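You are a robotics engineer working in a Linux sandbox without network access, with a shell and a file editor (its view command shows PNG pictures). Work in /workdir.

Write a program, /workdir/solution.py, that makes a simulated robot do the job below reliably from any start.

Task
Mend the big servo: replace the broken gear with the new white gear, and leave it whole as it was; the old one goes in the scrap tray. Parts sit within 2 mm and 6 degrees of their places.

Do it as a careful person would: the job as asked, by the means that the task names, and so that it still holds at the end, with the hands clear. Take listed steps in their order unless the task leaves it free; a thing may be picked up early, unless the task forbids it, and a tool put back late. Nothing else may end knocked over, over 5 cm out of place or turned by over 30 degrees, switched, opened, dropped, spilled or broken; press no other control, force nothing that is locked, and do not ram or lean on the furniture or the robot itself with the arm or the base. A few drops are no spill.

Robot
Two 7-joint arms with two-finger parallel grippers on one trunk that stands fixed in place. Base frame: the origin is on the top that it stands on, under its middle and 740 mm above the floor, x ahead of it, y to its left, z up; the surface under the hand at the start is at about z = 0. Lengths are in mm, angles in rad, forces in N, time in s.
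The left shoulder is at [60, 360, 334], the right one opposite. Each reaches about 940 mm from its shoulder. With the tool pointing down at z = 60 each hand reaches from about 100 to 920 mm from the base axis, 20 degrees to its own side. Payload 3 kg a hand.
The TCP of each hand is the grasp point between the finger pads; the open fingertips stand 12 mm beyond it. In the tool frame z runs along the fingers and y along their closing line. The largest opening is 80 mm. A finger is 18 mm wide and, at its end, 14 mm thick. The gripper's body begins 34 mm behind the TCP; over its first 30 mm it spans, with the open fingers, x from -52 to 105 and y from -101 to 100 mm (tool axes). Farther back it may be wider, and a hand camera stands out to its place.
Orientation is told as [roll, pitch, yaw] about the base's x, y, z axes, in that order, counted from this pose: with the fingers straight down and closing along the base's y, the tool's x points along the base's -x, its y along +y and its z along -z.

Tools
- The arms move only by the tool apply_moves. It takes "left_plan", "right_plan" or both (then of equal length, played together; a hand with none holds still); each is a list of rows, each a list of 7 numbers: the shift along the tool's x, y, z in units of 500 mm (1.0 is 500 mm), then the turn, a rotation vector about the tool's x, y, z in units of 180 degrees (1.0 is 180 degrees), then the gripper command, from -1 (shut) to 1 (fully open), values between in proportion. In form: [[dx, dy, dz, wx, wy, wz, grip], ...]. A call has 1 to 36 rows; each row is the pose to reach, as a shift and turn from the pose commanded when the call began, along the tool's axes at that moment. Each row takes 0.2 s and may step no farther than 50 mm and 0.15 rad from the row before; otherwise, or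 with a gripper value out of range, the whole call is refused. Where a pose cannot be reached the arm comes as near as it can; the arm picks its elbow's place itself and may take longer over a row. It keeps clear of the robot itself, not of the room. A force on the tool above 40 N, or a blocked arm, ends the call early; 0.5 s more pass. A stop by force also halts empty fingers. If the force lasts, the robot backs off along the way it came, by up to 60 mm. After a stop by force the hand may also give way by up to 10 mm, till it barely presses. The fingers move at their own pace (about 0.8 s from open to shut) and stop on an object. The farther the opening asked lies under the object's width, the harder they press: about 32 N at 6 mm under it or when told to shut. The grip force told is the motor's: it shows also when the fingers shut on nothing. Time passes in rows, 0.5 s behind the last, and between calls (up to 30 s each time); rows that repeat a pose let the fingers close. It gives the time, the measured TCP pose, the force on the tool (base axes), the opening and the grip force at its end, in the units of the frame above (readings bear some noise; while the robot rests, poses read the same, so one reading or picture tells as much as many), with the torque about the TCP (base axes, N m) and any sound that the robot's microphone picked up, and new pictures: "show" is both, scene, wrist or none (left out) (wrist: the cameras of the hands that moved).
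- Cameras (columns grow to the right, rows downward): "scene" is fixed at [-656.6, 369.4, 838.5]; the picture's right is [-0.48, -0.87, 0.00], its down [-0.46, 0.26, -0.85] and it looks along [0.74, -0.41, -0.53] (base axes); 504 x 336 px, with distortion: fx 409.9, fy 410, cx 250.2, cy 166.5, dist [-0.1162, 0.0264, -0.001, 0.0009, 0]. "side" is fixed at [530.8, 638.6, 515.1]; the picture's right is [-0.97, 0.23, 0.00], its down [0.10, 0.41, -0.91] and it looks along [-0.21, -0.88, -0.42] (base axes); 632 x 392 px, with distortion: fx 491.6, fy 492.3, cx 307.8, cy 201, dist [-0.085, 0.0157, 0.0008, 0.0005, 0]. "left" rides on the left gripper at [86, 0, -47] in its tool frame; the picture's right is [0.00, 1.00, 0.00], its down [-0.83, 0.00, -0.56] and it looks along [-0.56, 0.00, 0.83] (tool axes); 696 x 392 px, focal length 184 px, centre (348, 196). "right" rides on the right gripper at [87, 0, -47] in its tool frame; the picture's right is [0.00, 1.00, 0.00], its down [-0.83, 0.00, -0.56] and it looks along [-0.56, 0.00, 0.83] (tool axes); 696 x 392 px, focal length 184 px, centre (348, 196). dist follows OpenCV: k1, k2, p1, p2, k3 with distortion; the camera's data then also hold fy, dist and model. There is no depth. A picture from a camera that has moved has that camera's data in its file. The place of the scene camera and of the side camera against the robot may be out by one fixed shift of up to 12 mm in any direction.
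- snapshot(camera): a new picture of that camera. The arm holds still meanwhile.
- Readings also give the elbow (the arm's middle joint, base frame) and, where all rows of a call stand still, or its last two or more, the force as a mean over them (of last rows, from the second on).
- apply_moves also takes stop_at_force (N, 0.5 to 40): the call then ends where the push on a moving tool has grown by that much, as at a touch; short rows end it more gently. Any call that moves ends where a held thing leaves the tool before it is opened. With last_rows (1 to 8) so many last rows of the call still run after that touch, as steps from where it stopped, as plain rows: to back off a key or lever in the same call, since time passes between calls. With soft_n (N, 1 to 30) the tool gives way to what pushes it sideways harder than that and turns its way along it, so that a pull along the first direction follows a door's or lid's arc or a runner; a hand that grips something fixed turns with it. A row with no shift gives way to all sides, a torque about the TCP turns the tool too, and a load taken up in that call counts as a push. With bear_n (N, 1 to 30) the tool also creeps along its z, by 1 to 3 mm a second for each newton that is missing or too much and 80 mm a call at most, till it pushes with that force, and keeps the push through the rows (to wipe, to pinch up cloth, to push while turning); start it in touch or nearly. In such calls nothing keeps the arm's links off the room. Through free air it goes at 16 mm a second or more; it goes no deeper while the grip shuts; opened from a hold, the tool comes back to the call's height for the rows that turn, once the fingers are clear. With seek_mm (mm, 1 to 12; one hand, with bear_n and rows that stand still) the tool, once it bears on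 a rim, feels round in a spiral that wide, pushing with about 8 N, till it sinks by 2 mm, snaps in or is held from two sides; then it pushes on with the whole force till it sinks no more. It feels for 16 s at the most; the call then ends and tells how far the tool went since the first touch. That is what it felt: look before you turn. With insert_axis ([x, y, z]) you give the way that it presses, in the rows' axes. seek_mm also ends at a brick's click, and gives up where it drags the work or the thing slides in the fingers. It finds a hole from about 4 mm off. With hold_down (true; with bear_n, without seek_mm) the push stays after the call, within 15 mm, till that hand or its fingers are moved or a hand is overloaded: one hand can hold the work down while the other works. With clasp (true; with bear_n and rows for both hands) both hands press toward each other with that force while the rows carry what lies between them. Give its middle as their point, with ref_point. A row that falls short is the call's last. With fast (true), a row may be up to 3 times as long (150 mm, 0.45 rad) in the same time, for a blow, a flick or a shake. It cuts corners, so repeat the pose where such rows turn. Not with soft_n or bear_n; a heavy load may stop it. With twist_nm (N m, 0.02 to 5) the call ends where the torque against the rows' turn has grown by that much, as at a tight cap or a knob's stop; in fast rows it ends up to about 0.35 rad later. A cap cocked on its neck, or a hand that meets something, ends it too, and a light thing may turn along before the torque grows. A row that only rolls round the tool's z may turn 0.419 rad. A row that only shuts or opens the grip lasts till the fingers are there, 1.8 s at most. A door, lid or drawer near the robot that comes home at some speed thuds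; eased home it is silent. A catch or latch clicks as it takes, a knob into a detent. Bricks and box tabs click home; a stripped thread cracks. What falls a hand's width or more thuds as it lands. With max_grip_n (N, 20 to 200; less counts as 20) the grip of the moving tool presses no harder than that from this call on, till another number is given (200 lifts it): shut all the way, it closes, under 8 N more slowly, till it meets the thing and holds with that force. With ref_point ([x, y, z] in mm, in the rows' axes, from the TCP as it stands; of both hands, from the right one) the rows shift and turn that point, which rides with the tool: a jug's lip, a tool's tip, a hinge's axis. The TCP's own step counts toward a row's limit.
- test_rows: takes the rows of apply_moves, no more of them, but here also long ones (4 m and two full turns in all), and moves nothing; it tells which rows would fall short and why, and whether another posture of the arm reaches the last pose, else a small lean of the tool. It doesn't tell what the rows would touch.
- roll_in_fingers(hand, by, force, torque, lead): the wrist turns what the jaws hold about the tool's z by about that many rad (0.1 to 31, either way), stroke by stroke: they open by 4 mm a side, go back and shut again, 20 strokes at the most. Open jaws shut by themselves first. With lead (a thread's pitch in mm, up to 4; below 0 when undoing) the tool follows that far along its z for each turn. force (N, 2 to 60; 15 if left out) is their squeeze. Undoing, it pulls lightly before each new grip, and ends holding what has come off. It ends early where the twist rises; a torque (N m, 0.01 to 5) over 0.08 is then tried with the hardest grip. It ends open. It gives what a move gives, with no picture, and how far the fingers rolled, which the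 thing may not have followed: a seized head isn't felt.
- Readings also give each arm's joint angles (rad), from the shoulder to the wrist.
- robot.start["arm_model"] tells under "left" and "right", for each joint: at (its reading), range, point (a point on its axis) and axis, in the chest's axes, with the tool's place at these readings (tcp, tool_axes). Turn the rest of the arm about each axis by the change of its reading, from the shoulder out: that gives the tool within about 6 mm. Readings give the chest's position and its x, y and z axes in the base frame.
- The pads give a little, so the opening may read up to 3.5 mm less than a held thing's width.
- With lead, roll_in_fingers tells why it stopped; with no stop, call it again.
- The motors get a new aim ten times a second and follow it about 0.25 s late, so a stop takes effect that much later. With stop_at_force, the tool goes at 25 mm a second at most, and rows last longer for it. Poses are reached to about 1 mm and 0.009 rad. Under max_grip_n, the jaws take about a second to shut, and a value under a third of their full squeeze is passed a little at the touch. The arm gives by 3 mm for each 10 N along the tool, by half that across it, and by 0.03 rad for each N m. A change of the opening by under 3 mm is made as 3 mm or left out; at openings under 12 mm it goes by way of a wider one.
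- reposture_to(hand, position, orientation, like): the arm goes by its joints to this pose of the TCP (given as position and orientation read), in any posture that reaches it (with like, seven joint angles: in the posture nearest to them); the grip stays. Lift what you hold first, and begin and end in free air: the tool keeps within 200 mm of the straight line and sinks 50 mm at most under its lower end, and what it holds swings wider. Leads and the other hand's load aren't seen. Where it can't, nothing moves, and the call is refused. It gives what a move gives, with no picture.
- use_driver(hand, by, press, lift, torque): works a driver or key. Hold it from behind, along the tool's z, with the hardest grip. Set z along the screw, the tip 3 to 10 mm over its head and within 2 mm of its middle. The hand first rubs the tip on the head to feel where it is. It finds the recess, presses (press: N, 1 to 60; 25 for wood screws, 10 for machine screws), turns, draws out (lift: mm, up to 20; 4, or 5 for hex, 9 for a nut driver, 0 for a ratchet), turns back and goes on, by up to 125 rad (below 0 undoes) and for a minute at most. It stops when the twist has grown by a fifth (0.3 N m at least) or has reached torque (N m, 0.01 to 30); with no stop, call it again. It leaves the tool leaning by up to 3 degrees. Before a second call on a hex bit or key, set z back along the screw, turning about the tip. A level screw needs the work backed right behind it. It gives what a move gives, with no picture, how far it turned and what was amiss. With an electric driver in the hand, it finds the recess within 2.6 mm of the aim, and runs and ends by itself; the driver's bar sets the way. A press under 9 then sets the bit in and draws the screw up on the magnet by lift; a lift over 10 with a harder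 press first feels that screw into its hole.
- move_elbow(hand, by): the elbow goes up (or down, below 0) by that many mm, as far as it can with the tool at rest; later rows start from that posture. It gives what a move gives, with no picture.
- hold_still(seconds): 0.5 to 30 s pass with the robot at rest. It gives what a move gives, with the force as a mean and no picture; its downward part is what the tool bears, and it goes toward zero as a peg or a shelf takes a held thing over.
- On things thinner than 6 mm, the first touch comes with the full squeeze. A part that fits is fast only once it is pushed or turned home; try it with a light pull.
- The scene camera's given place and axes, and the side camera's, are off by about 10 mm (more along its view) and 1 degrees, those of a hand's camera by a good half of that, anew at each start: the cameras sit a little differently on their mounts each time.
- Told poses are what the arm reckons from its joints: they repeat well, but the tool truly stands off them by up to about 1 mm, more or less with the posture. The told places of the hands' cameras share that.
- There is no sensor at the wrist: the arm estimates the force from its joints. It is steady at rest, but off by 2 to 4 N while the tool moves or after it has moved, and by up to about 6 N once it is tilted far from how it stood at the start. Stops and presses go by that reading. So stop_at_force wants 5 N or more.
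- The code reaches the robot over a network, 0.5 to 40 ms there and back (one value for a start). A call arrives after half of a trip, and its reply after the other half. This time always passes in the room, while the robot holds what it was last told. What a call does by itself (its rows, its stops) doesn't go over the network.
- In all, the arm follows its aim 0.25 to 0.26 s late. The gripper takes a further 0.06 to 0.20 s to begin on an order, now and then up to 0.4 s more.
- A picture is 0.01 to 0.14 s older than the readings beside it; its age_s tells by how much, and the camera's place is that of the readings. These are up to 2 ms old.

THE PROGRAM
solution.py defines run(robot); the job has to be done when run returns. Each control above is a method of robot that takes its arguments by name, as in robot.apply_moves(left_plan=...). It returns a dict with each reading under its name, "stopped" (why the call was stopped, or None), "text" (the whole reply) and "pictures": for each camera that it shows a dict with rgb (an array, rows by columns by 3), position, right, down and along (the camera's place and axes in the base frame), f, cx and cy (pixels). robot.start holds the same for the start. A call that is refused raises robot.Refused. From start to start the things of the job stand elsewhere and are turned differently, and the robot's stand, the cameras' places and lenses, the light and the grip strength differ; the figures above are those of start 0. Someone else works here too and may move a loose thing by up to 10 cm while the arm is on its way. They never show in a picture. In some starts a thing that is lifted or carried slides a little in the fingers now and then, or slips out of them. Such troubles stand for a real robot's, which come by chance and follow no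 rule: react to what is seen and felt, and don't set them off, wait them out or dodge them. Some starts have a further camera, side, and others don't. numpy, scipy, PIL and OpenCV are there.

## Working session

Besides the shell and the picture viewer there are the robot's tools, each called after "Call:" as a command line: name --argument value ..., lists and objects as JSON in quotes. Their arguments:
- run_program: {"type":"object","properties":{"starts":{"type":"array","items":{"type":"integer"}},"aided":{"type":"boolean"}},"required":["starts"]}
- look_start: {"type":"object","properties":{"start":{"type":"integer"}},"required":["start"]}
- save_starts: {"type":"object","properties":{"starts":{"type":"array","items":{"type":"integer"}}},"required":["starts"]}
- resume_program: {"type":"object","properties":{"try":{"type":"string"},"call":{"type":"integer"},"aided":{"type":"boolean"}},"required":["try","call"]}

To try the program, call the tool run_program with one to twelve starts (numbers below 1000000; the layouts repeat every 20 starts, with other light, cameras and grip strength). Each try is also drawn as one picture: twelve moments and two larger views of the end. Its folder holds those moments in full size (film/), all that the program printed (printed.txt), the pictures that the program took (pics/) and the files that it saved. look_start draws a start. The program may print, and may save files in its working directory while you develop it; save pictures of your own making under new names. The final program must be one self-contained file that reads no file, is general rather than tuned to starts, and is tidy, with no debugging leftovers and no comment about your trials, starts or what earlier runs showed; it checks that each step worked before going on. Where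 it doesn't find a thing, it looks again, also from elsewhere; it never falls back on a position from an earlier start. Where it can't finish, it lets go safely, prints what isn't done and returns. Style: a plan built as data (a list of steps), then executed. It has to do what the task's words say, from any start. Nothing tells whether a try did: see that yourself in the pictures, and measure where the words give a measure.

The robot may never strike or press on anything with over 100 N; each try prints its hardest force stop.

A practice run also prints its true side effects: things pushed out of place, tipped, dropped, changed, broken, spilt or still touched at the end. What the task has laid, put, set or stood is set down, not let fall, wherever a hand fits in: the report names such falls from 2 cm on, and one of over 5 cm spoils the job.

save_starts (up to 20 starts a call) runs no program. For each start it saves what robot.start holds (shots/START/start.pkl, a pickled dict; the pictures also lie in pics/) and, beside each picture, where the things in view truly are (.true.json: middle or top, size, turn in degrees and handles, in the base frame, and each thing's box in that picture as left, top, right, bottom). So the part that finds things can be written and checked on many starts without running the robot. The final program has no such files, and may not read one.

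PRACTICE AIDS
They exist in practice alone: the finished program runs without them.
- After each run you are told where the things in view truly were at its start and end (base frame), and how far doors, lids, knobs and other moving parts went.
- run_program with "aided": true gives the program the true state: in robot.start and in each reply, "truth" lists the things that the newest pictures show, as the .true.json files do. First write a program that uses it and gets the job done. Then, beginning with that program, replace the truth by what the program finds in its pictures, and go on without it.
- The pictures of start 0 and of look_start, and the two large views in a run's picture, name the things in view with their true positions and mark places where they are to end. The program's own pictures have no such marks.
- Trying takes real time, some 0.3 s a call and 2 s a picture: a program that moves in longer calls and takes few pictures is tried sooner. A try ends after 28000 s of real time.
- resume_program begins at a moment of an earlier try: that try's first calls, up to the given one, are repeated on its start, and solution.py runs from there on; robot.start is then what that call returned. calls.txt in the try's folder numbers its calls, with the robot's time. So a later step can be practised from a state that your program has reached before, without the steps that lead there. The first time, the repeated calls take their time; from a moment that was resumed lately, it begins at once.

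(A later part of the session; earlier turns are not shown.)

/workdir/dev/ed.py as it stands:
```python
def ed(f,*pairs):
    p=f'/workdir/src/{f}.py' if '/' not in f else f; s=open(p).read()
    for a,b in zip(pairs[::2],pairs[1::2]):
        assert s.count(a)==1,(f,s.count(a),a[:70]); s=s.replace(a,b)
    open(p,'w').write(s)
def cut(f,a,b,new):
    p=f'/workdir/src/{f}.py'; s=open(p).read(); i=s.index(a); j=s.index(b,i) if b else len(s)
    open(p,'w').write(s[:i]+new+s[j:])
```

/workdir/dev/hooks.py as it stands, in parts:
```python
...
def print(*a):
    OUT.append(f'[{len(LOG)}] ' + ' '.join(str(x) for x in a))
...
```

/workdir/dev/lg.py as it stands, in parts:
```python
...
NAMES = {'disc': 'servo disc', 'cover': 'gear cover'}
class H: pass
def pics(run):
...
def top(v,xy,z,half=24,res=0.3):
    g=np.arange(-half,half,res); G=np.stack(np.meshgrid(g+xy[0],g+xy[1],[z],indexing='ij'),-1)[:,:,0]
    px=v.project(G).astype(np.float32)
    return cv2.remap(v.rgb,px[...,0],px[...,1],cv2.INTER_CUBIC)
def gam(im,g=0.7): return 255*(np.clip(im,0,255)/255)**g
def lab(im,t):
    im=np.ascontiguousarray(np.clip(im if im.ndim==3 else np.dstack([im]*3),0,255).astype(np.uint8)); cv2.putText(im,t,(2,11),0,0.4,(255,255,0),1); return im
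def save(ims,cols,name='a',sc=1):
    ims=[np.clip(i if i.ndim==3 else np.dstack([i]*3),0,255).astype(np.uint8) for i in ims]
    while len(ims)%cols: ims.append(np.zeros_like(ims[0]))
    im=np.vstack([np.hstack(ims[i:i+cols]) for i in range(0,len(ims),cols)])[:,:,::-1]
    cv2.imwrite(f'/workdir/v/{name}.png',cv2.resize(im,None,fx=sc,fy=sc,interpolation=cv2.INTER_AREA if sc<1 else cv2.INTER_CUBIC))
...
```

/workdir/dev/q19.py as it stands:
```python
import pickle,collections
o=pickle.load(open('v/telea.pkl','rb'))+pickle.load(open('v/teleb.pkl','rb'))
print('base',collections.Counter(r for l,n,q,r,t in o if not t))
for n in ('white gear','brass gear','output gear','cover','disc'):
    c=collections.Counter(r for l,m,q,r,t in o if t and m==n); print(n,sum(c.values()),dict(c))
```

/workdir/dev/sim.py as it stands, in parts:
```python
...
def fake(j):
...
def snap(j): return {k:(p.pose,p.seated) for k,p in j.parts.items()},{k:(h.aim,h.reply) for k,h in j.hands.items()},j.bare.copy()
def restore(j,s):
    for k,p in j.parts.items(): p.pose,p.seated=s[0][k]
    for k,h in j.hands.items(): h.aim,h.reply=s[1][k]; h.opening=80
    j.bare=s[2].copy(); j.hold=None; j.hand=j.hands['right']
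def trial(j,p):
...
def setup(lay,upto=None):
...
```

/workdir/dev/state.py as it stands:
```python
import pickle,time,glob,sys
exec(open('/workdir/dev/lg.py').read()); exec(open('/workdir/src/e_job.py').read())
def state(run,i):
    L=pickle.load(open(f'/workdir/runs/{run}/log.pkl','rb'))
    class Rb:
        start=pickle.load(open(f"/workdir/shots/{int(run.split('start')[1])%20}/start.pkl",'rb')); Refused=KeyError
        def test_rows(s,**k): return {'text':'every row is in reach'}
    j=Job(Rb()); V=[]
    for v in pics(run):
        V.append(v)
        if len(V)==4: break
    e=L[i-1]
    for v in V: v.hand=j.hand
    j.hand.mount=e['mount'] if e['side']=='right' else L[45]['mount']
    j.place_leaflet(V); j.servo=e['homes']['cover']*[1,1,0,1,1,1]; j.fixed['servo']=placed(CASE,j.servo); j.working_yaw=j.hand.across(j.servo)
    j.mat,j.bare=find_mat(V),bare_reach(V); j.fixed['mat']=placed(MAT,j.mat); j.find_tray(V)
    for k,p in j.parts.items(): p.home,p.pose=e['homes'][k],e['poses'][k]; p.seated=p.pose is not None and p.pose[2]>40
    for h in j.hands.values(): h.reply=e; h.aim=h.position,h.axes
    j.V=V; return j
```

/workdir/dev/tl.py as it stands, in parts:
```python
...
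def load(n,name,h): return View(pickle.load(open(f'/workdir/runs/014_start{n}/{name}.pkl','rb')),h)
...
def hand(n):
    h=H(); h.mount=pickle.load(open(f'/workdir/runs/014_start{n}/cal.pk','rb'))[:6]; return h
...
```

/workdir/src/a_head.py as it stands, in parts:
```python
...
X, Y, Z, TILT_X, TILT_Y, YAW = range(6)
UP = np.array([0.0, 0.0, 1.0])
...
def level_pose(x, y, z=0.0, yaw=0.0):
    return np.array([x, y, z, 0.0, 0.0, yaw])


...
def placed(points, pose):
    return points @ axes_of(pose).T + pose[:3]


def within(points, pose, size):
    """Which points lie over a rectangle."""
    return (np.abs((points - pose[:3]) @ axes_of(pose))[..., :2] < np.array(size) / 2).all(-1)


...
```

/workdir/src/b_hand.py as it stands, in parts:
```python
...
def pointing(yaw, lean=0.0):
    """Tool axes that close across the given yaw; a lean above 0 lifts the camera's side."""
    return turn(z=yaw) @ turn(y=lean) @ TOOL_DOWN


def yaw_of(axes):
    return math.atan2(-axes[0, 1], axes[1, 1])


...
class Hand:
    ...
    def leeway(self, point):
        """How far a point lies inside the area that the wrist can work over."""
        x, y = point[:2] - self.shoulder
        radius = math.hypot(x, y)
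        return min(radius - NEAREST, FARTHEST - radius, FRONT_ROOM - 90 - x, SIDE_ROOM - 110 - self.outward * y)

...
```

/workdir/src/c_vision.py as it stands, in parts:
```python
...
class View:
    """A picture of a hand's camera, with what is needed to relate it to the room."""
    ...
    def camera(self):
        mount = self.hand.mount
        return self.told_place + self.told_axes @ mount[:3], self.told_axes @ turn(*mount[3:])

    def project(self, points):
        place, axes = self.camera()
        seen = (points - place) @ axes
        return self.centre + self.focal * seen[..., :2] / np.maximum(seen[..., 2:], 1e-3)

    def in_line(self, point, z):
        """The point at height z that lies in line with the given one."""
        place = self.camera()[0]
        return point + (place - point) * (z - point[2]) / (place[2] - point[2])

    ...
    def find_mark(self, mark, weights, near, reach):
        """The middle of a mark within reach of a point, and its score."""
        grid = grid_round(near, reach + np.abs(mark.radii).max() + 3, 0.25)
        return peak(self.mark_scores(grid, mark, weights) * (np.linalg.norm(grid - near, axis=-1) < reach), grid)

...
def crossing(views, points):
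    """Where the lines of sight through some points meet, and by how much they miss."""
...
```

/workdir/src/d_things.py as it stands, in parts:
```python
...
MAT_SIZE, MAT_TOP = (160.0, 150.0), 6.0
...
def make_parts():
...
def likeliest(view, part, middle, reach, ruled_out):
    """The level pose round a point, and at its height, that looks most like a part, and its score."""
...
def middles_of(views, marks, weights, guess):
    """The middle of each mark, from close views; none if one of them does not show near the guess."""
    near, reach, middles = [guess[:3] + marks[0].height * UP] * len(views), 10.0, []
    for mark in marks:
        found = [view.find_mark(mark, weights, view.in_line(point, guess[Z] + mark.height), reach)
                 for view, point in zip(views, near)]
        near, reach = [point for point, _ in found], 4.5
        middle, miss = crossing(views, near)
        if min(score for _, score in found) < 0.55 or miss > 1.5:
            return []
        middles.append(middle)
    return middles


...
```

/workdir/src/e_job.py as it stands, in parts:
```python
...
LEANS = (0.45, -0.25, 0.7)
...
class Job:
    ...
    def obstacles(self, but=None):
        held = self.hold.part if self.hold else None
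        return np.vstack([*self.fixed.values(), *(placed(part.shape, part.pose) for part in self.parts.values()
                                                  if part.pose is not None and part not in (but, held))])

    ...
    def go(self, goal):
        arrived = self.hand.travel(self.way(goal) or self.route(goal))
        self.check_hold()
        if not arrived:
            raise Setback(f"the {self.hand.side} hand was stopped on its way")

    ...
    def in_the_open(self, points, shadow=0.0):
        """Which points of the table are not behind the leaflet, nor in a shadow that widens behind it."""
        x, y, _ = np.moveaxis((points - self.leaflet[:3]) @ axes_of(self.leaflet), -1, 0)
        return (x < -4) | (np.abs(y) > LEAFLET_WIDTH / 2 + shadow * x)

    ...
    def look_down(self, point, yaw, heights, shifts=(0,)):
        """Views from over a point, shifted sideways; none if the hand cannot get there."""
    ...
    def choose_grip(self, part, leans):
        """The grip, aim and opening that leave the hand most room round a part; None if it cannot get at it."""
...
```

```bash
cd /workdir && cat dev/tele.sh; cat dev/sim.py; ls dev; ls runs/036_start307/pics/*right.json | tail -62 | head -3; python3 - <<'E'
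import json,glob,numpy as np
for f in sorted(glob.glob('/workdir/runs/036_start307/pics/*right.json'))[-52:-25]:
    d=json.load(open(f)); print(f[-14:-11],np.round(d['position']),np.round(d['along'],2), round(np.degrees(np.arctan2(-d['right'][0],d['right'][1]))))
print(d.keys())
E
```

```text
export OMP_NUM_THREADS=1 OPENBLAS_NUM_THREADS=1; cd /workdir
python3 dev/q18.py "range(0,20,2)" 12 a > v/ta.txt 2>&1 &
python3 dev/q18.py "range(1,20,2)" 12 b > v/tb.txt 2>&1; wait; cat v/ta.txt v/tb.txt | grep -v "^    \[\]"; python3 dev/q19.py
# offline study: parts moved by someone else
exec(open('dev/state.py').read())
import random
def fake(j):
    def put(h,aims):
        q=h.joints
        for q in h.arm.follow(h.arm.to_upright(q,h.aim)[-1],aims[::2]+aims[-1:],swivel=False): pass
        h.aim=aims[-1]; h.reply={**h.reply,h.side+'_position':h.aim[0],h.side+'_orientation':Rotation.from_matrix(h.aim[1]@TOOL_DOWN).as_euler('xyz'),h.side+'_joint angles':q}
        return True
    for h in j.hands.values():
        h.travel=lambda aims,h=h: put(h,aims); h.look=lambda:1
    j.check_hold=lambda:None
def pick(j,p,c):
    j.go(c[1]); j.hand.opening=0; j.hold=Hold(p,c[0],j.hand); p.seated=False; j.hand.travel(j.hand.path(j.hand.aim,raised(c[1],40),25.))
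def drop(j,aim):
    j.go(aim); j.hold.part.pose=j.hold.pose_at(aim)*[1,1,0,1,1,1]; j.hold=None; j.hand.opening=80; j.hand.travel(j.hand.path(j.hand.aim,raised(aim,35),25.))
def snap(j): return {k:(p.pose,p.seated) for k,p in j.parts.items()},{k:(h.aim,h.reply) for k,h in j.hands.items()},j.bare.copy()
def restore(j,s):
    for k,p in j.parts.items(): p.pose,p.seated=s[0][k]
    for k,h in j.hands.items(): h.aim,h.reply=s[1][k]; h.opening=80
    j.bare=s[2].copy(); j.hold=None; j.hand=j.hands['right']
def trial(j,p):
    tag=''
    for _ in range(4):
        j.use('right')
        if not (j.in_the_open(p.pose[:3])): return tag+'hidden'
        yaw=j.natural_yaw(p,p.pose)
        if not j.look_down(p.pose[:3]+p.marks[-1].height*UP,yaw,(95,120,150),(-.22,.22)): return tag+'nolook'
        for leans,side in itertools.product(((0,),LEANS),('right','left')):
            j.use(side); c=j.choose_grip(p,leans)
            if c: break
        else: return tag+'nogrip'
        pick(j,p,c)
        if side=='right' and not j.hold.makeshift and j.can_seat():
            aim=j.hold.aim_for(p.home)
            if p.boxy and not j.way(raised(aim,30),aim): return tag+'wrongway'
            return tag+'ok'
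        tag+=side[0].upper()+('%+.1f'%j.hold.lean if len(leans)>1 else '')+(str(p.other_grips.index(c[0])+1) if c[0] in p.other_grips else ''); j.shun(p.pose)
        try: drop(j,j.free_spot())
        except Trouble: return tag+'nospot'
    return tag+'loop'
runs={}
for d in sorted(glob.glob('runs/02[4567]_start*')): runs[int(d.split('start')[1])%20]=d[5:]

def setup(lay,upto=None):
    import os
    L=pickle.load(open(f'runs/{runs[lay]}/log.pkl','rb')); i=next(i for i,e in enumerate(L) if e['stack'][0]=='take_off')
    j=state(runs[lay],i); fake(j)
    for n in ('disc','cover','output gear','brass gear'):
        p=j.parts[n]; pick(j,p,j.choose_grip(p,(0,))); drop(j,j.free_spot())
    j.parts['broken gear'].pose=level_pose(*j.tray[:2],4); j.parts['broken gear'].seated=False
    for n in ('white gear','brass gear','output gear','cover','disc') if upto else ():
        if n==upto: break
        p=j.parts[n]; p.pose,p.seated=p.home,True
    j.go((j.servo[:3]+130*UP,pointing(j.working_yaw)))
    return j
build.sh
calls.py
drops.py
e.sh
e1.py
e10.py
e11.py
e12.py
e2.py
e3.py
e4.py
e5.py
e6.py
e7.py
e8.py
e9.py
ed.py
ev.sh
f.sh
flip.py
force.py
hooks.py
kin.py
lg.py
lib.py
mont.py
pm.py
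q1.py
q10.py
q11.py
q12.py
q13.py
q14.py
q15.py
q16.py
q17.py
q18.py
q19.py
q2.py
q20.py
q21.py
q3.py
q4.py
q5.py
q6.py
q7.py
q8.py
q9.py
s1.py
sim.py
state.py
t1.py
t10.py
t2.py
t3.py
t4.py
t5.py
t6.py
t7.py
t8.py
t9.py
tele.sh
tl.py
truthloc.py
v1.py
runs/036_start307/pics/257_right.json
runs/036_start307/pics/260_right.json
runs/036_start307/pics/265_right.json
367 [155. -52. 108.] [ 0.51 -0.23 -0.83] -25
370 [172. -14. 109.] [ 0.51 -0.23 -0.83] -25
418 [252.  15. 151.] [-0.    0.56 -0.83] 90
423 [ 498. -300.  106.] [-0.57 -0.01 -0.82] -179
426 [ 498. -342.  106.] [-0.57 -0.01 -0.82] -179
453 [ 497. -300.  106.] [-0.56 -0.01 -0.83] -179
456 [ 498. -342.  106.] [-0.56 -0.01 -0.83] -179
460 [ 509. -320.  150.] [-0.56 -0.02 -0.83] -178
464 [ 380. -350.  150.] [ 0.    0.56 -0.83] 90
468 [ 480. -450.  150.] [ 0.    0.56 -0.83] 90
473 [ 441. -196.  150.] [-0.12  0.08 -0.99] 147
479 [ 528. -415.  181.] [ 0.27  0.49 -0.83] 61
483 [ 379. -450.  151.] [ 0.    0.56 -0.83] 90
487 [ 379. -250.  151.] [ 0.    0.56 -0.83] 90
492 [ 594. -446.  150.] [-0.27  0.49 -0.83] 119
501 [ 280. -335.  150.] [-0.    0.15 -0.99] 90
508 [ 274. -434.  150.] [ 0.07  0.13 -0.99] 62
512 [ 266. -246.  151.] [ 0.27  0.49 -0.83] 61
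516 [ 380. -150.  150.] [-0.    0.56 -0.83] 90
520 [ 280. -151.  150.] [ 0.    0.57 -0.82] 90
524 [ 202. -281.  150.] [ 0.07  0.14 -0.99] 61
528 [ 233. -387.  210.] [ 0.12  0.08 -0.99] 33
532 [ 173. -234.  150.] [ 0.07  0.13 -0.99] 61
536 [393. -46. 151.] [-0.27  0.49 -0.83] 119
541 [ 181. -150.  150.] [-0.    0.57 -0.82] 90
545 [280. -50. 150.] [ 0.    0.56 -0.83] 90
549 [ 102. -180.  150.] [ 0.07  0.13 -0.99] 61
dict_keys(['position', 'right', 'down', 'along', 'f', 'cx', 'cy', 'age_s'])
```

```bash
cd /workdir && cat > dev/q22.py <<'E'
exec(open('/workdir/dev/lg.py').read())
import json
def raw(run,n,mount=np.zeros(6)):
    d=json.load(open(f'/workdir/runs/{run}/pics/{n:03d}_right.json')); d['rgb']=cv2.imread(f'/workdir/runs/{run}/pics/{n:03d}_right.png')[:,:,::-1].copy()
    h=H(); h.mount=mount; return View(d,h)
if __name__=='__main__':
    part=make_parts()['brass gear']; part.pose=level_pose(0,0); ims=[]; c=np.array([523,-252,0.])
    for n in (453,460,464,473,479,487):
        v=raw('036_start307',n); im=gam(v.rgb); p=v.project(c+5*UP); cv2.circle(im,tuple(int(a) for a in p),22,(255,0,255),1)
        s,g=likeliest(v,part,c,40,[]); ims.append(lab(im,'%d %.2f %s'%(n,s,g[:2].round())))
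    save(ims,2)
E
python3 dev/q22.py; cat dev/q18.py dev/q19.py
```

```text
# offline study: parts moved by someone else
exec(open('dev/sim.py').read())
N=int(sys.argv[2]); out=[]
for lay in eval(sys.argv[1]):
    j=setup(lay); rnd=random.Random(lay)
    print(lay,{k[:3]:tuple(p.pose[:2].round().astype(int).tolist()) for k,p in j.parts.items()},flush=True)
    for n in ('white gear','brass gear','output gear','cover','disc'):
        p=j.parts[n]; j.go((j.servo[:3]+130*UP,pointing(j.working_yaw))); s=snap(j); k=0; base=trial(j,p); restore(j,s)
        out.append((lay,n,p.pose,base,0))
        for _ in range(200):
            if k>=(N if n!='white gear' else 0): break
            a,d=rnd.uniform(0,6.283),rnd.uniform(30,100); pose=p.pose*[1,1,0,0,0,1]+level_pose(d*math.cos(a),d*math.sin(a),0,rnd.uniform(-.5,.5))
            P=placed(p.shape,pose); O=j.obstacles(but=p)
            onmat=within(P,j.mat,MAT_SIZE)
            if onmat.any() and not onmat.all(): continue
            if onmat.all(): pose[Z]=6
            if np.linalg.norm(P[::3,None,:2]-O[None,:,:2],axis=-1).min()<5 or within(pose[:3],j.tray,(100,80)) or pose[Y]>400 or pose[X]<-40: continue
            p.pose=pose; k+=1; r=trial(j,p); restore(j,s); out.append((lay,n,pose,r,1))
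        p.pose,p.seated=p.home,True
    print('   ',[(n[:3],tuple(q[:2].round().astype(int).tolist()),r) for l,n,q,r,_ in out if l==lay and not r.endswith('ok')],flush=True)
    pickle.dump(out,open(f'v/tele{sys.argv[3]}.pkl','wb'))
import pickle,collections
o=pickle.load(open('v/telea.pkl','rb'))+pickle.load(open('v/teleb.pkl','rb'))
print('base',collections.Counter(r for l,n,q,r,t in o if not t))
for n in ('white gear','brass gear','output gear','cover','disc'):
    c=collections.Counter(r for l,m,q,r,t in o if t and m==n); print(n,sum(c.values()),dict(c))
```

View /workdir/v/a.png

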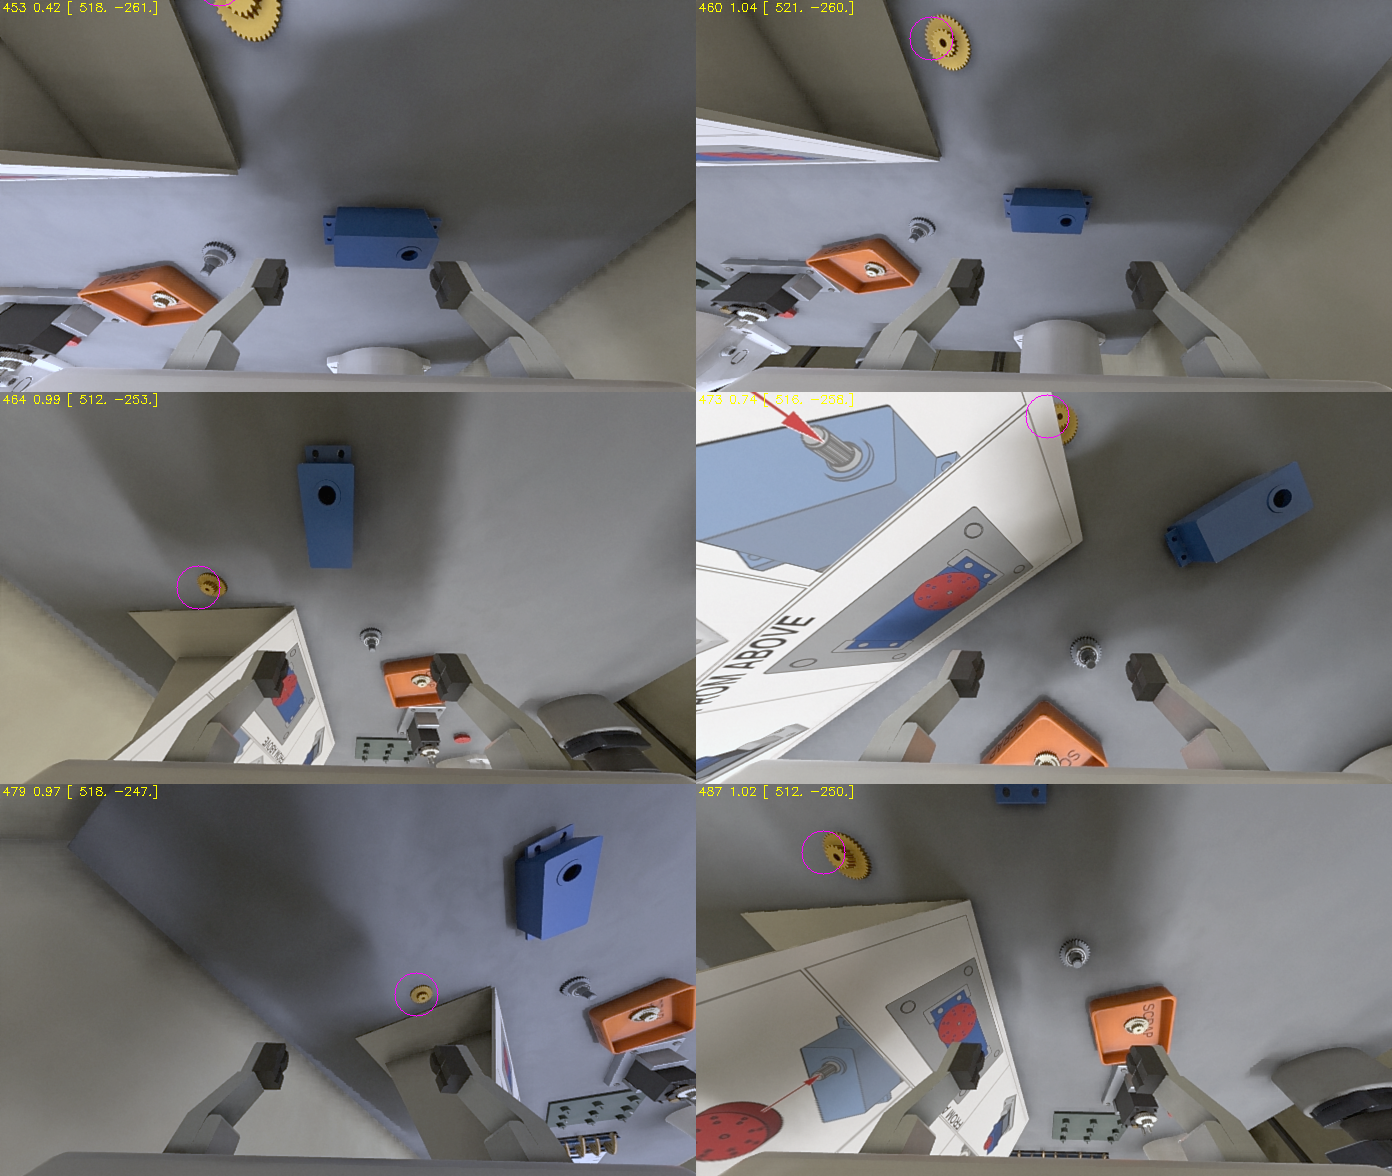

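```bash
cd /workdir && grep -v "apply_moves$\|snapshot$\|test_rows$" runs/036_start302/calls.txt | head -20; echo; grep -v "apply_moves$\|snapshot$\|test_rows$" runs/036_start309/calls.txt | head -30; cat runs/036_start309/printed.txt; time bash dev/tele.sh
```

```text
13 13.8 s reposture_to
14 14.8 s reposture_to
15 15.9 s reposture_to
470 455.3 s reposture_to
471 456.4 s reposture_to
472 457.4 s reposture_to

13 14.7 s reposture_to
14 15.8 s reposture_to
15 16.9 s reposture_to
148 143.6 s reposture_to
149 145.0 s reposture_to
150 146.8 s reposture_to
152 148.7 s reposture_to
153 150.1 s reposture_to
154 152.0 s reposture_to
156 153.8 s reposture_to
157 155.3 s reposture_to
158 156.4 s reposture_to
235 241.9 s reposture_to
236 243.1 s reposture_to
247 253.7 s reposture_to
setback: the right hand was stopped on its way
The servo is mended.
0 {'dis': (380, -140), 'cov': (420, -297), 'out': (400, -200), 'bra': (300, 260), 'bro': (108, -111), 'whi': (288, 139)}
2 {'dis': (340, -100), 'cov': (388, -235), 'out': (420, -300), 'bra': (280, -100), 'bro': (295, 30), 'whi': (237, 190)}
    [('out', (491, -273), 'nogrip')]
4 {'dis': (420, -220), 'cov': (480, -317), 'out': (140, 120), 'bra': (420, -280), 'bro': (312, -121), 'whi': (287, 238)}
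6 {'dis': (360, -160), 'cov': (148, 105), 'out': (400, -260), 'bra': (180, -60), 'bro': (273, -92), 'whi': (287, 239)}
8 {'dis': (360, -80), 'cov': (380, -237), 'out': (380, 0), 'bra': (360, 100), 'bro': (269, -112), 'whi': (289, 240)}
10 {'dis': (340, 100), 'cov': (400, 223), 'out': (200, -60), 'bra': (360, 160), 'bro': (309, -42), 'whi': (238, 239)}
12 {'dis': (440, -240), 'cov': (360, -197), 'out': (480, -300), 'bra': (140, 140), 'bro': (337, -43), 'whi': (288, 239)}
14 {'dis': (440, -280), 'cov': (148, 105), 'out': (340, -40), 'bra': (380, -240), 'bro': (256, -113), 'whi': (288, 239)}
    [('bra', (442, -191), 'nogrip'), ('bra', (456, -189), 'nogrip'), ('bra', (401, -182), 'nogrip'), ('dis', (441, -202), 'nogrip')]
16 {'dis': (420, -300), 'cov': (148, 105), 'out': (180, -40), 'bra': (360, -260), 'bro': (274, -107), 'whi': (287, 240)}
    [('bra', (289, -240), 'Lnospot'), ('bra', (368, -209), 'nogrip'), ('cov', (173, 66), 'Lnospot')]
18 {'dis': (260, -80), 'cov': (400, -337), 'out': (320, 120), 'bra': (300, 40), 'bro': (109, -119), 'whi': (237, 238)}
    [('cov', (352, -377), 'L2nospot')]
1 {'dis': (420, -300), 'cov': (148, 105), 'out': (360, 100), 'bra': (360, -60), 'bro': (256, -77), 'whi': (287, 237)}
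3 {'dis': (360, -80), 'cov': (440, -277), 'out': (380, -160), 'bra': (380, 0), 'bro': (229, -176), 'whi': (288, 239)}
5 {'dis': (320, -120), 'cov': (120, 123), 'out': (380, 60), 'bra': (420, 200), 'bro': (173, -208), 'whi': (288, 189)}
7 {'dis': (140, 140), 'cov': (400, -337), 'out': (360, -180), 'bra': (180, -40), 'bro': (289, -87), 'whi': (287, 240)}
9 {'dis': (280, -100), 'cov': (380, -377), 'out': (360, 260), 'bra': (280, 320), 'bro': (149, -211), 'whi': (238, 190)}
11 {'dis': (140, 140), 'cov': (440, 223), 'out': (360, 100), 'bra': (200, -60), 'bro': (318, -134), 'whi': (288, 239)}
13 {'dis': (420, -220), 'cov': (480, -317), 'out': (300, -80), 'bra': (360, -160), 'bro': (189, -119), 'whi': (288, 238)}
    [('bra', (406, -111), 'nogrip'), ('bra', (411, -102), 'nogrip')]
15 {'dis': (300, -80), 'cov': (148, 105), 'out': (360, 100), 'bra': (200, -60), 'bro': (241, -186), 'whi': (288, 239)}
17 {'dis': (380, 240), 'cov': (263, -120), 'out': (300, 40), 'bra': (340, 80), 'bro': (192, -243), 'whi': (237, 189)}
    [('cov', (212, -131), 'L3nospot')]
19 {'dis': (140, 140), 'cov': (366, -269), 'out': (340, -40), 'bra': (200, -60), 'bro': (292, -140), 'whi': (287, 239)}
base Counter({'ok': 100})
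white gear 0 {}
brass gear 240 {'ok': 189, 'Lok': 22, 'LLok': 3, 'R-0.3ok': 4, 'R-0.2ok': 8, 'nogrip': 6, 'R+0.7ok': 4, 'Lnospot': 1, 'nolook': 2, 'R+0.5ok': 1}
output gear 240 {'ok': 210, 'Lok': 17, 'nogrip': 1, 'R+0.7ok': 2, 'R-0.2ok': 4, 'R-0.3ok': 3, 'R+0.5ok': 1, 'R-0.2Lnolook': 1, 'R-0.2Lok': 1}
cover 240 {'ok': 144, 'R1ok': 9, 'R3ok': 25, 'R-0.21ok': 1, 'R+0.72ok': 1, 'Lok': 22, 'R2ok': 24, 'L2ok': 2, 'Lnospot': 1, 'R+0.4ok': 1, 'L2nospot': 1, 'R+0.5ok': 2, 'L-0.3ok': 1, 'nolook': 1, 'L+0.53ok': 1, 'L+0.5ok': 1, 'R-0.3ok': 1, 'L3nospot': 1, 'R+0.73ok': 1}
disc 240 {'ok': 207, 'R+0.7ok': 5, 'Lok': 12, 'R-0.2nolook': 1, 'R-0.2ok': 6, 'nogrip': 1, 'R-0.3ok': 5, 'R+0.4ok': 1, 'L-0.3ok': 1, 'nolook': 1}
real	3m46.850s
user	7m15.232s
sys	0m0.697s
```

```bash
cd /workdir && cat > dev/q23.py <<'E'
# all logged close-view pairs: margins of the close check
exec(open('/workdir/dev/lg.py').read())
import collections
rng=np.random.default_rng(0); parts=make_parts(); out=[]
runs=sorted(d.split('/')[-2] for d in glob.glob('/workdir/runs/0[23]*/log.pkl') if int(d.split('/')[-2][:3])>=24)[int(sys.argv[1])::2]
for run in runs:
    L=pickle.load(open(f'/workdir/runs/{run}/log.pkl','rb')); E=[(i,e) for i,e in enumerate(L) if e['pictures'] and 'inspect' in e['stack']]
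    for (i,a),(k,b) in zip(E[::2],E[1::2]):
        V=[]
        for e in (a,b):
            p=e['pictures']['right']; h=H(); h.mount=e['mount']; V.append(View({**p,'rgb':cv2.imdecode(p['rgb'],-1)},h))
        T={t['name']:t for t in b.get('truth') or [] if 'centre' in t}; T0={t['name']:t for t in a.get('truth') or [] if 'centre' in t}
        mid=(V[0].camera()[0]+V[1].camera()[0])/2
        for n,part in parts.items():
            t=T.get(NAMES.get(n,n))
            if not t or T0.get(t['name'],{}).get('centre')!=t['centre']: continue
            c=np.array(t['centre'],float); z=t['foot_top_z'][0]
            if part.boxy: c[:2]+=17*np.array([math.cos(math.radians(t['yaw'])),math.sin(math.radians(t['yaw']))])
            if np.linalg.norm(c[:2]-mid[:2])>34 or z>20 or 35<t['tilt']<170: continue
            guess=level_pose(*c[:2]+rng.uniform(-2,2,2),z+(3 if t['tilt']>10 and t['tilt']<170 else 0))
            marks=part.underside if part.underside and t['tilt']>170 else part.marks
            res={}
            for r2 in (4.5,7):
                near,reach,S,M=[guess[:3]+marks[0].height*UP]*2,10.,[],[]
                for mark in marks:
                    f=[v.find_mark(mark,part.weights,v.in_line(p,guess[Z]+mark.height),reach) for v,p in zip(V,near)]
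                    d=max(np.linalg.norm(p-v.in_line(q,guess[Z]+mark.height)) for (p,_),v,q in zip(f,V,near))
                    near,reach=[p for p,_ in f],r2; m,miss=crossing(V,near); S.append(min(s for _,s in f)); M.append(miss)
                res[r2]=(S,M,m,d)
            false_under=bool(part.underside) and t['tilt']<10 and bool(middles_of(V,part.underside,part.weights,guess))
            out.append((run,k+1,n,t['tilt'],c,res,false_under))
pickle.dump(out,open(f'/workdir/v/pairs{sys.argv[1]}.pkl','wb'))
E
cat > dev/q24.py <<'E'
import pickle,numpy as np
o=pickle.load(open('/workdir/v/pairs0.pkl','rb'))+pickle.load(open('/workdir/v/pairs1.pkl','rb'))
print('false underside',sum(x[6] for x in o))
for n in sorted({x[2] for x in o}):
  for cls,f in (('flat',lambda t:t<10),('tilt',lambda t:10<=t<40),('flip',lambda t:t>160)):
    X=[x for x in o if x[2]==n and f(x[3])]
    if not X: continue
    for r in (4.5,7):
        S=np.array([x[5][r][0] for x in X]); M=np.array([x[5][r][1] for x in X]); ok=(S.min(1)>=.55)&(M.max(1)<=1.5)
        err=np.array([np.linalg.norm(x[5][r][2][:2]-x[4][:2]) for x in X]); d=np.array([x[5][r][3] for x in X])
        print(n,cls,r,len(X),'fail',(~ok).sum(),'minS',np.percentile(S,[0,2],axis=0).T.round(2).tolist(),'maxM',np.percentile(M,[98,100],axis=0).T.round(2).tolist(),'err %.1f'%err[ok].max(),'off %.1f'%d.max(),[(x[0],x[1]) for x,k in zip(X,ok) if not k][:4])
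E
export OMP_NUM_THREADS=1 OPENBLAS_NUM_THREADS=1; (python3 dev/q23.py 0 & python3 dev/q23.py 1; wait); python3 dev/q24.py
```

```text
false underside 0
brass gear flat 4.5 149 fail 0 minS [[0.91, 0.93], [0.96, 1.03]] maxM [[0.36, 0.51], [0.3, 0.44]] err 1.7 off 2.5 []
brass gear flat 7 149 fail 0 minS [[0.91, 0.93], [0.96, 1.03]] maxM [[0.36, 0.51], [0.3, 0.44]] err 1.7 off 2.5 []
brass gear flip 4.5 10 fail 0 minS [[0.86, 0.87], [1.04, 1.04]] maxM [[0.26, 0.26], [0.16, 0.16]] err 1.1 off 0.3 []
brass gear flip 7 10 fail 0 minS [[0.86, 0.87], [1.04, 1.04]] maxM [[0.26, 0.26], [0.16, 0.16]] err 1.1 off 0.3 []
broken gear flat 4.5 178 fail 0 minS [[0.85, 0.9], [1.02, 1.03]] maxM [[0.24, 0.29], [0.21, 0.3]] err 1.8 off 2.1 []
broken gear flat 7 178 fail 0 minS [[0.85, 0.9], [1.02, 1.03]] maxM [[0.24, 0.29], [0.21, 0.3]] err 1.8 off 2.1 []
broken gear flip 4.5 11 fail 0 minS [[0.86, 0.86], [1.05, 1.05]] maxM [[0.34, 0.37], [0.32, 0.35]] err 0.9 off 0.2 []
broken gear flip 7 11 fail 0 minS [[0.86, 0.86], [1.05, 1.05]] maxM [[0.34, 0.37], [0.32, 0.35]] err 0.9 off 0.2 []
cover flat 4.5 150 fail 0 minS [[0.85, 1.02]] maxM [[0.31, 0.37]] err 1.7 off 3.5 []
cover flat 7 150 fail 0 minS [[0.85, 1.02]] maxM [[0.31, 0.37]] err 1.7 off 3.5 []
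cover flip 4.5 11 fail 6 minS [[0.39, 0.4]] maxM [[10.53, 10.73]] err 4.3 off 9.9 [('028_start213', 526), ('028_start213', 570), ('028_start218', 176), ('028_start218', 197)]
cover flip 7 11 fail 6 minS [[0.39, 0.4]] maxM [[10.53, 10.73]] err 4.3 off 9.9 [('028_start213', 526), ('028_start213', 570), ('028_start218', 176), ('028_start218', 197)]
disc flat 4.5 141 fail 0 minS [[0.56, 0.95], [0.93, 0.96]] maxM [[0.31, 0.34], [0.3, 0.41]] err 1.6 off 2.0 []
disc flat 7 141 fail 0 minS [[0.56, 0.95], [0.93, 0.96]] maxM [[0.31, 0.34], [0.3, 0.41]] err 1.6 off 2.0 []
disc flip 4.5 8 fail 0 minS [[0.57, 0.63], [0.56, 0.58]] maxM [[0.27, 0.29], [0.18, 0.19]] err 1.2 off 2.6 []
disc flip 7 8 fail 0 minS [[0.57, 0.63], [0.56, 0.58]] maxM [[0.27, 0.29], [0.18, 0.19]] err 1.2 off 2.6 []
output gear flat 4.5 135 fail 2 minS [[0.04, 0.69]] maxM [[0.28, 0.36]] err 2.2 off 6.1 [('028_start217', 290), ('032_start126', 348)]
output gear flat 7 135 fail 2 minS [[0.04, 0.69]] maxM [[0.28, 0.36]] err 2.2 off 6.1 [('028_start217', 290), ('032_start126', 348)]
white gear flat 4.5 172 fail 0 minS [[0.89, 0.93], [1.03, 1.05]] maxM [[0.38, 0.44], [0.37, 0.46]] err 1.7 off 3.0 []
white gear flat 7 172 fail 0 minS [[0.89, 0.93], [1.03, 1.05]] maxM [[0.38, 0.44], [0.37, 0.46]] err 1.7 off 3.0 []
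white gear tilt 4.5 95 fail 2 minS [[0.71, 0.79], [0.81, 0.84]] maxM [[0.36, 0.38], [0.71, 3.36]] err 3.4 off 4.4 [('035_start172', 205), ('037_start312', 39)]
white gear tilt 7 95 fail 0 minS [[0.71, 0.79], [1.02, 1.03]] maxM [[0.36, 0.38], [0.32, 0.35]] err 3.4 off 5.5 []
white gear flip 4.5 15 fail 0 minS [[0.84, 0.84], [1.05, 1.05]] maxM [[0.28, 0.3], [0.19, 0.2]] err 1.1 off 0.2 []
white gear flip 7 15 fail 0 minS [[0.84, 0.84], [1.05, 1.05]] maxM [[0.28, 0.3], [0.19, 0.2]] err 1.1 off 0.2 []
```

```bash
cd /workdir && cat > /tmp/e.py <<'E'
exec(open('dev/ed.py').read())
ed('d_things', "near, reach = [point for point, _ in found], 4.5", "near, reach = [point for point, _ in found], 7.0")
E
python3 /tmp/e.py; cat > dev/q25.py <<'E'
exec(open('/workdir/dev/lg.py').read())
o=pickle.load(open('/workdir/v/pairs0.pkl','rb'))+pickle.load(open('/workdir/v/pairs1.pkl','rb'))
X=sorted([x for x in o if not (x[2]=='cover' and x[3]>100)],key=lambda x:min(x[5][7][0]))[:12]; ims=[]
for x in X:
    print(x[0],x[1],x[2],x[3],np.round(x[5][7][0],2))
    V=[v for v in pics(x[0]) if v.i<=x[1]][-2:]
    for v in V: ims.append(lab(gam(top(v,x[4],x[4][2],24,0.3)),'%s %d %.2f'%(x[0][-3:],v.i,min(x[5][7][0]))))
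save(ims,8)
E
python3 dev/q25.py
```

```text
028_start217 290 output gear 0 [0.04]
032_start126 348 output gear 0 [0.09]
031_start107 806 disc 180 [0.57 0.56]
032_start122 260 disc 0 [0.56 1.02]
032_start122 256 disc 0 [0.63 1.01]
025_start119 275 output gear 0 [0.68]
035_start179 137 output gear 0 [0.69]
035_start176 138 output gear 0 [0.7]
035_start176 333 output gear 0 [0.7]
025_start108 39 white gear 25 [0.71 1.06]
035_start179 298 output gear 0 [0.72]
034_start162 43 white gear 25 [0.74 1.05]
```

View /workdir/v/a.png

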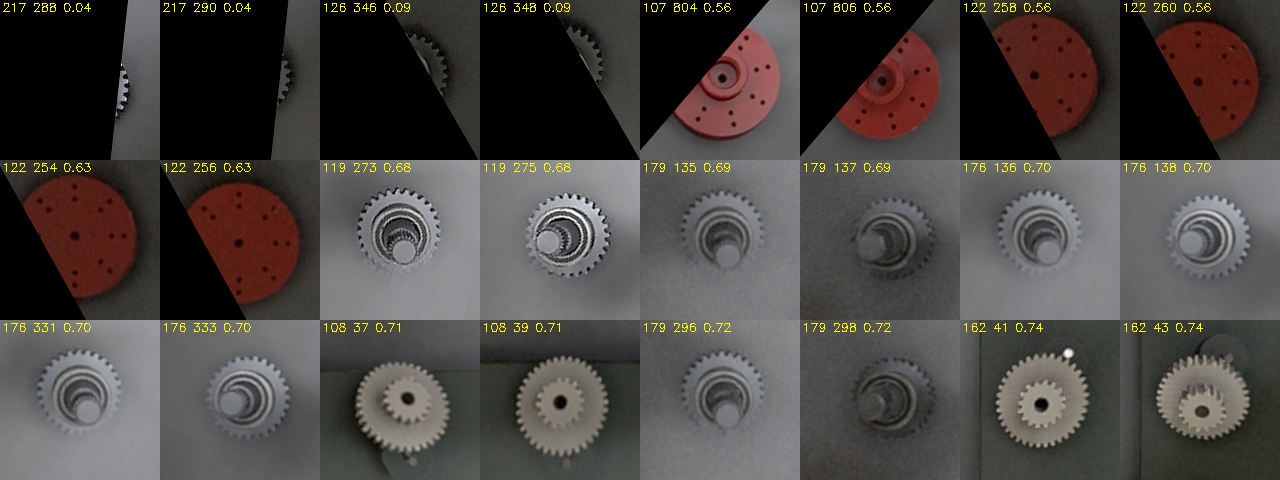

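```bash
cd /workdir && cat > dev/q26.py <<'E'
# risk map: where can a flat gear not be looked at / gripped?
exec(open('dev/sim.py').read())
res={}
for lay in eval(sys.argv[1]):
    j=setup(lay); p=j.parts['brass gear']
    for n in ('white gear','output gear','cover','disc'): j.parts[n].pose=j.parts[n].home
    j.parts['broken gear'].pose=level_pose(*j.tray[:2],4)
    s=snap(j); R=[]
    O=j.obstacles(but=p)
    for x in range(20,600,20):
        for y in range(-460,420,20):
            pose=level_pose(x,y,0,p.home[YAW]); P=placed(p.shape,pose); onmat=within(P,j.mat,MAT_SIZE)
            if onmat.any() or np.linalg.norm(P[::3,None,:2]-O[None,:,:2],axis=-1).min()<3 or within(pose[:3],j.tray,(100,80)) or within(pose[:3],j.servo,(90,60)) or not j.in_the_open(pose[:3]): continue
            tall=O[O[:,Z]>40]; d=np.linalg.norm(tall[:,:2]-[x,y],axis=1).min()
            if d>75 and j.hands['right'].leeway(pose[:3])>15: R.append((x,y,'ok')); continue
            p.pose=pose; r=trial(j,p); restore(j,s); R.append((x,y,r))
    res[lay]=(R,O)
pickle.dump(res,open(f'v/risk{sys.argv[2]}.pkl','wb'))
E
export OMP_NUM_THREADS=1 OPENBLAS_NUM_THREADS=1; time (timeout 560 python3 dev/q26.py "[14]" a & timeout 560 python3 dev/q26.py "[16]" b; wait)
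cat > dev/q27.py <<'E'
import pickle,cv2,numpy as np
res={**pickle.load(open('v/riska.pkl','rb')),**pickle.load(open('v/riskb.pkl','rb'))}; ims=[]
for lay,(R,O) in res.items():
    im=np.full((480,700,3),255,np.uint8); f=lambda x,y:(int(330-y*.75),int(470-x*.72))
    for x,y,z in O: cv2.circle(im,f(x,y),1,(150,150,150),-1)
    for x,y,r in R:
        c=(0,200,0) if r=='ok' else (200,150,0) if r.endswith('ok') and 'L' in r else (0,200,200) if r.endswith('ok') else (0,0,255) if 'nogrip' in r else (255,0,255) if 'nolook' in r else (0,0,0)
        cv2.circle(im,f(x,y),5,c,-1)
    cv2.putText(im,str(lay),(5,20),0,.7,0,2); ims.append(im)
cv2.imwrite('v/a.png',np.hstack(ims))
E
python3 dev/q27.py
```

```text
real	9m20.018s
user	18m18.770s
sys	0m0.254s
Traceback (most recent call last):
  File "/workdir/dev/q27.py", line 2, in <module>
    res={**pickle.load(open('v/riska.pkl','rb')),**pickle.load(open('v/riskb.pkl','rb'))}; ims=[]
                       ~~~~^^^^^^^^^^^^^^^^^^^^
FileNotFoundError: [Errno 2] No such file or directory: 'v/riska.pkl'
```

View /workdir/v/a.png

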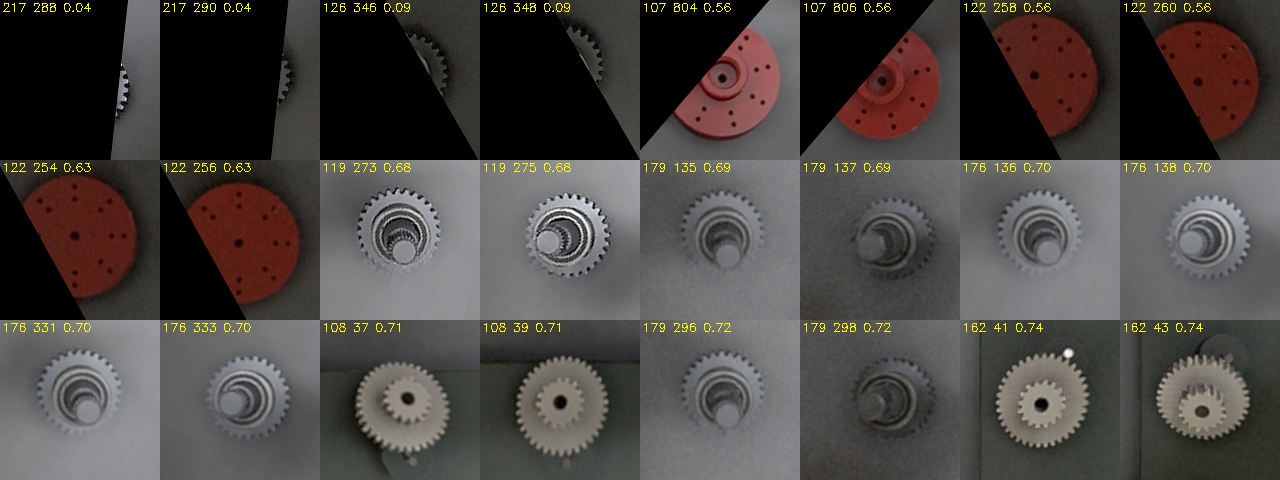

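```bash
cd /workdir && python3 - <<'E'
s=open('dev/q26.py').read()
s=s.replace("for x in range(20,600,20):","for x in range(60,560,20):").replace("range(-460,420,20)","range(-440,360,20)")
s=s.replace("p.pose=pose; r=trial(j,p); restore(j,s); R.append((x,y,r))","""if d>75 and j.hands['right'].leeway(pose[:3])<-30 and j.hands['left'].leeway(pose[:3])<-30: R.append((x,y,'far')); continue
            p.pose=pose; r=quick(j,p); restore(j,s); R.append((x,y,r))""")
s=s.replace("res={}","""res={}
def quick(j,p):
    if not j.look_down(p.pose[:3]+10*UP,j.working_yaw,(95,120,150),(-.22,.22)): return 'nolook'
    for leans,side in itertools.product(((0,),LEANS),('right','left')):
        j.hand=j.hands[side]
        if j.choose_grip(p,leans): return ('L' if side=='left' else '')+('lean' if len(leans)>1 else '')+'ok'
    return 'nogrip'
""")
s=s.replace("    res[lay]=(R,O)\npickle.dump(res,open(f'v/risk{sys.argv[2]}.pkl','wb'))","        res[lay]=(R,O); pickle.dump(res,open(f'v/risk{sys.argv[2]}.pkl','wb')); print(x,flush=True)")
open('dev/q26.py','w').write(s)
E
export OMP_NUM_THREADS=1 OPENBLAS_NUM_THREADS=1; time (timeout 570 python3 dev/q26.py "[14]" a | tail -1 & timeout 570 python3 dev/q26.py "[7]" b | tail -1; wait); python3 dev/q27.py
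```

```text
540
540
real	3m3.295s
user	5m48.914s
sys	0m0.323s
```

View /workdir/v/a.png

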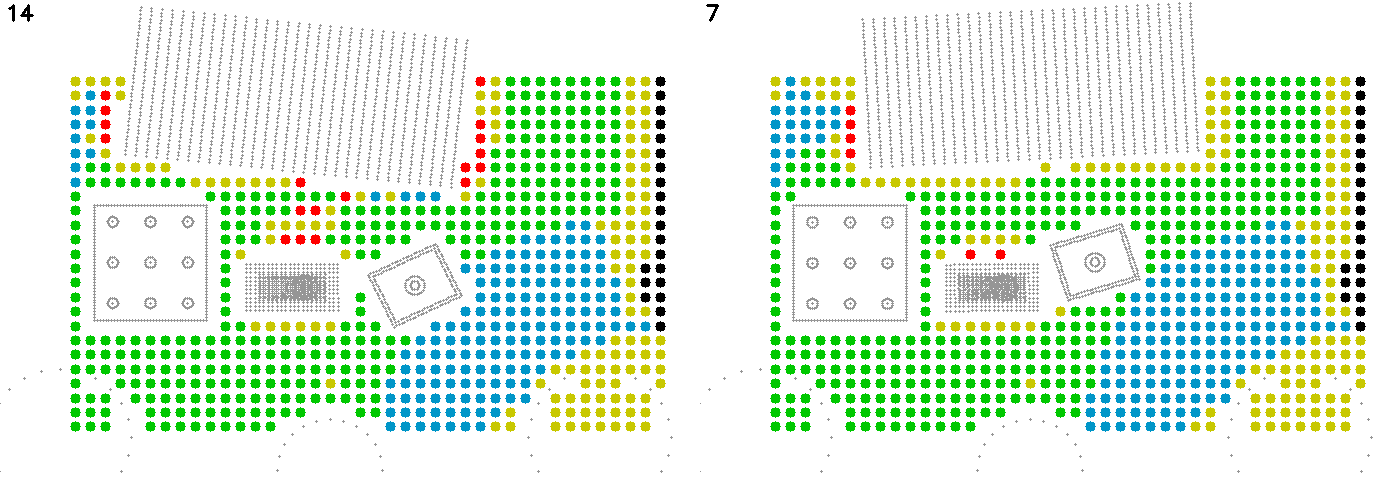

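```bash
cd /workdir && sed -n 452,482p runs/036_start307/calls.txt | awk '{printf "%s:%s ", $1, substr($4,1,4)}'; echo; grep -n "mount\|let go\|took" runs/037_start307/out.txt | head -12; cat > dev/q28.py <<'E'
exec(open('dev/sim.py').read())
__name__='x'; exec(open('dev/q22.py').read().split("import json")[1].join(["import json",""]))
L=pickle.load(open('runs/037_start307/log.pkl','rb')); i=next(i for i,e in enumerate(L) if e['stack'][0]=='put_on' and e['poses']['white gear'][2]>40 and e['pictures'])+1
j=state('037_start307',i); fake(j); print('leaflet',j.leaflet.round(2))
P=j.parts; P['cover'].pose=level_pose(400,-337,0,math.pi/2); P['output gear'].pose=level_pose(360,-180); p=P['brass gear']; p.pose=level_pose(480,-320,0,p.home[YAW]+1.6)
for n in (460,464,479,487):
    v=raw('036_start307',n,j.hand.mount); place=np.array([480,-320,0.]) if n==460 else np.r_[v.camera()[0][:2]+[0,30],0]
    for z in (0,8):
        s,g=likeliest(v,p,place+z*UP,160,[]); print(n,z,round(s,2),g[:3].round(1),j.in_the_open(g[:3]))
j.go((np.array([420,-320,110.]),pointing(math.pi)))
for yaw in (0,1.57,3.14):
    print(yaw,j.look_down(np.array([523,-252,10.]),yaw,(95,120,150),(-.22,.22)),j.hand.aim[0].round(),yaw_of(j.hand.aim[1]))
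E
python3 dev/q28.py
```

```text
452:test 453:appl 454:repo 455:appl 456:repo 457:repo 458:appl 459:snap 460:test 461:test 462:repo 463:appl 464:appl 465:snap 466:test 467:test 468:appl 469:snap 470:test 471:test 472:appl 473:snap 474:test 475:test 476:appl 477:snap 478:test 479:test 480:appl 481:snap 482:test 
2:[33]   mount [-5.087 -2.019 -4.31  -0.011 -0.012 -0.015] (252.5 32.6 0.0 | 0 0 90.0) (252.5 32.6 79.0 | 0 0 90.1)
12:[56]   took disc right w 33.0 [ 0.9  0.  13.2]
13:[65]   let go (139.9 139.6 -0.0 | 0 0 118.5)
19:[89]   took cover right w 31.5 [16.6 -0.  23.7]
20:[99]   let go (399.9 -337.0 0.6 | 0 0 89.9)
23:[121]   took output gear right w 8.1 [ 0.3 -0.  25.1]
24:[129]   let go (359.9 -179.8 0.4 | 0 0 32.8)
27:[151]   took brass gear right w 10.5 [-0.1 -0.  16.9]
28:[161]   let go (479.9 -319.7 -0.2 | 0 0 89.8)
32:[189]   took broken gear right w 10.2 [ 0.2  0.  17.7]
33:[198]   let go (288.3 -88.6 3.9 | 0 0 61.8)
42:[232]   took white gear right w 24.3 [-0.8 -0.   9.3]
leaflet [ 4.3196e+02 -1.4040e+01  0.0000e+00  0.0000e+00  0.0000e+00  5.0000e-02]
460 0 1.04 [ 523.2 -250.9    0. ] True
460 8 1.04 [ 522.5 -254.1    8. ] True
464 0 0.98 [ 524.5 -250.4    0. ] True
464 8 0.98 [ 517.2 -255.7    8. ] True
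479 0 0.97 [ 522.8 -250.5    0. ] True
479 8 0.97 [ 523.2 -258.1    8. ] True
487 0 1.02 [ 524.1 -251.3    0. ] True
487 8 1.02 [ 516.8 -251.3    8. ] True
0 [] [ 420. -320.  110.] 3.141592653589793
1.57 [] [ 420. -320.  110.] 3.141592653589793
3.14 [] [ 420. -320.  110.] 3.141592653589793
```

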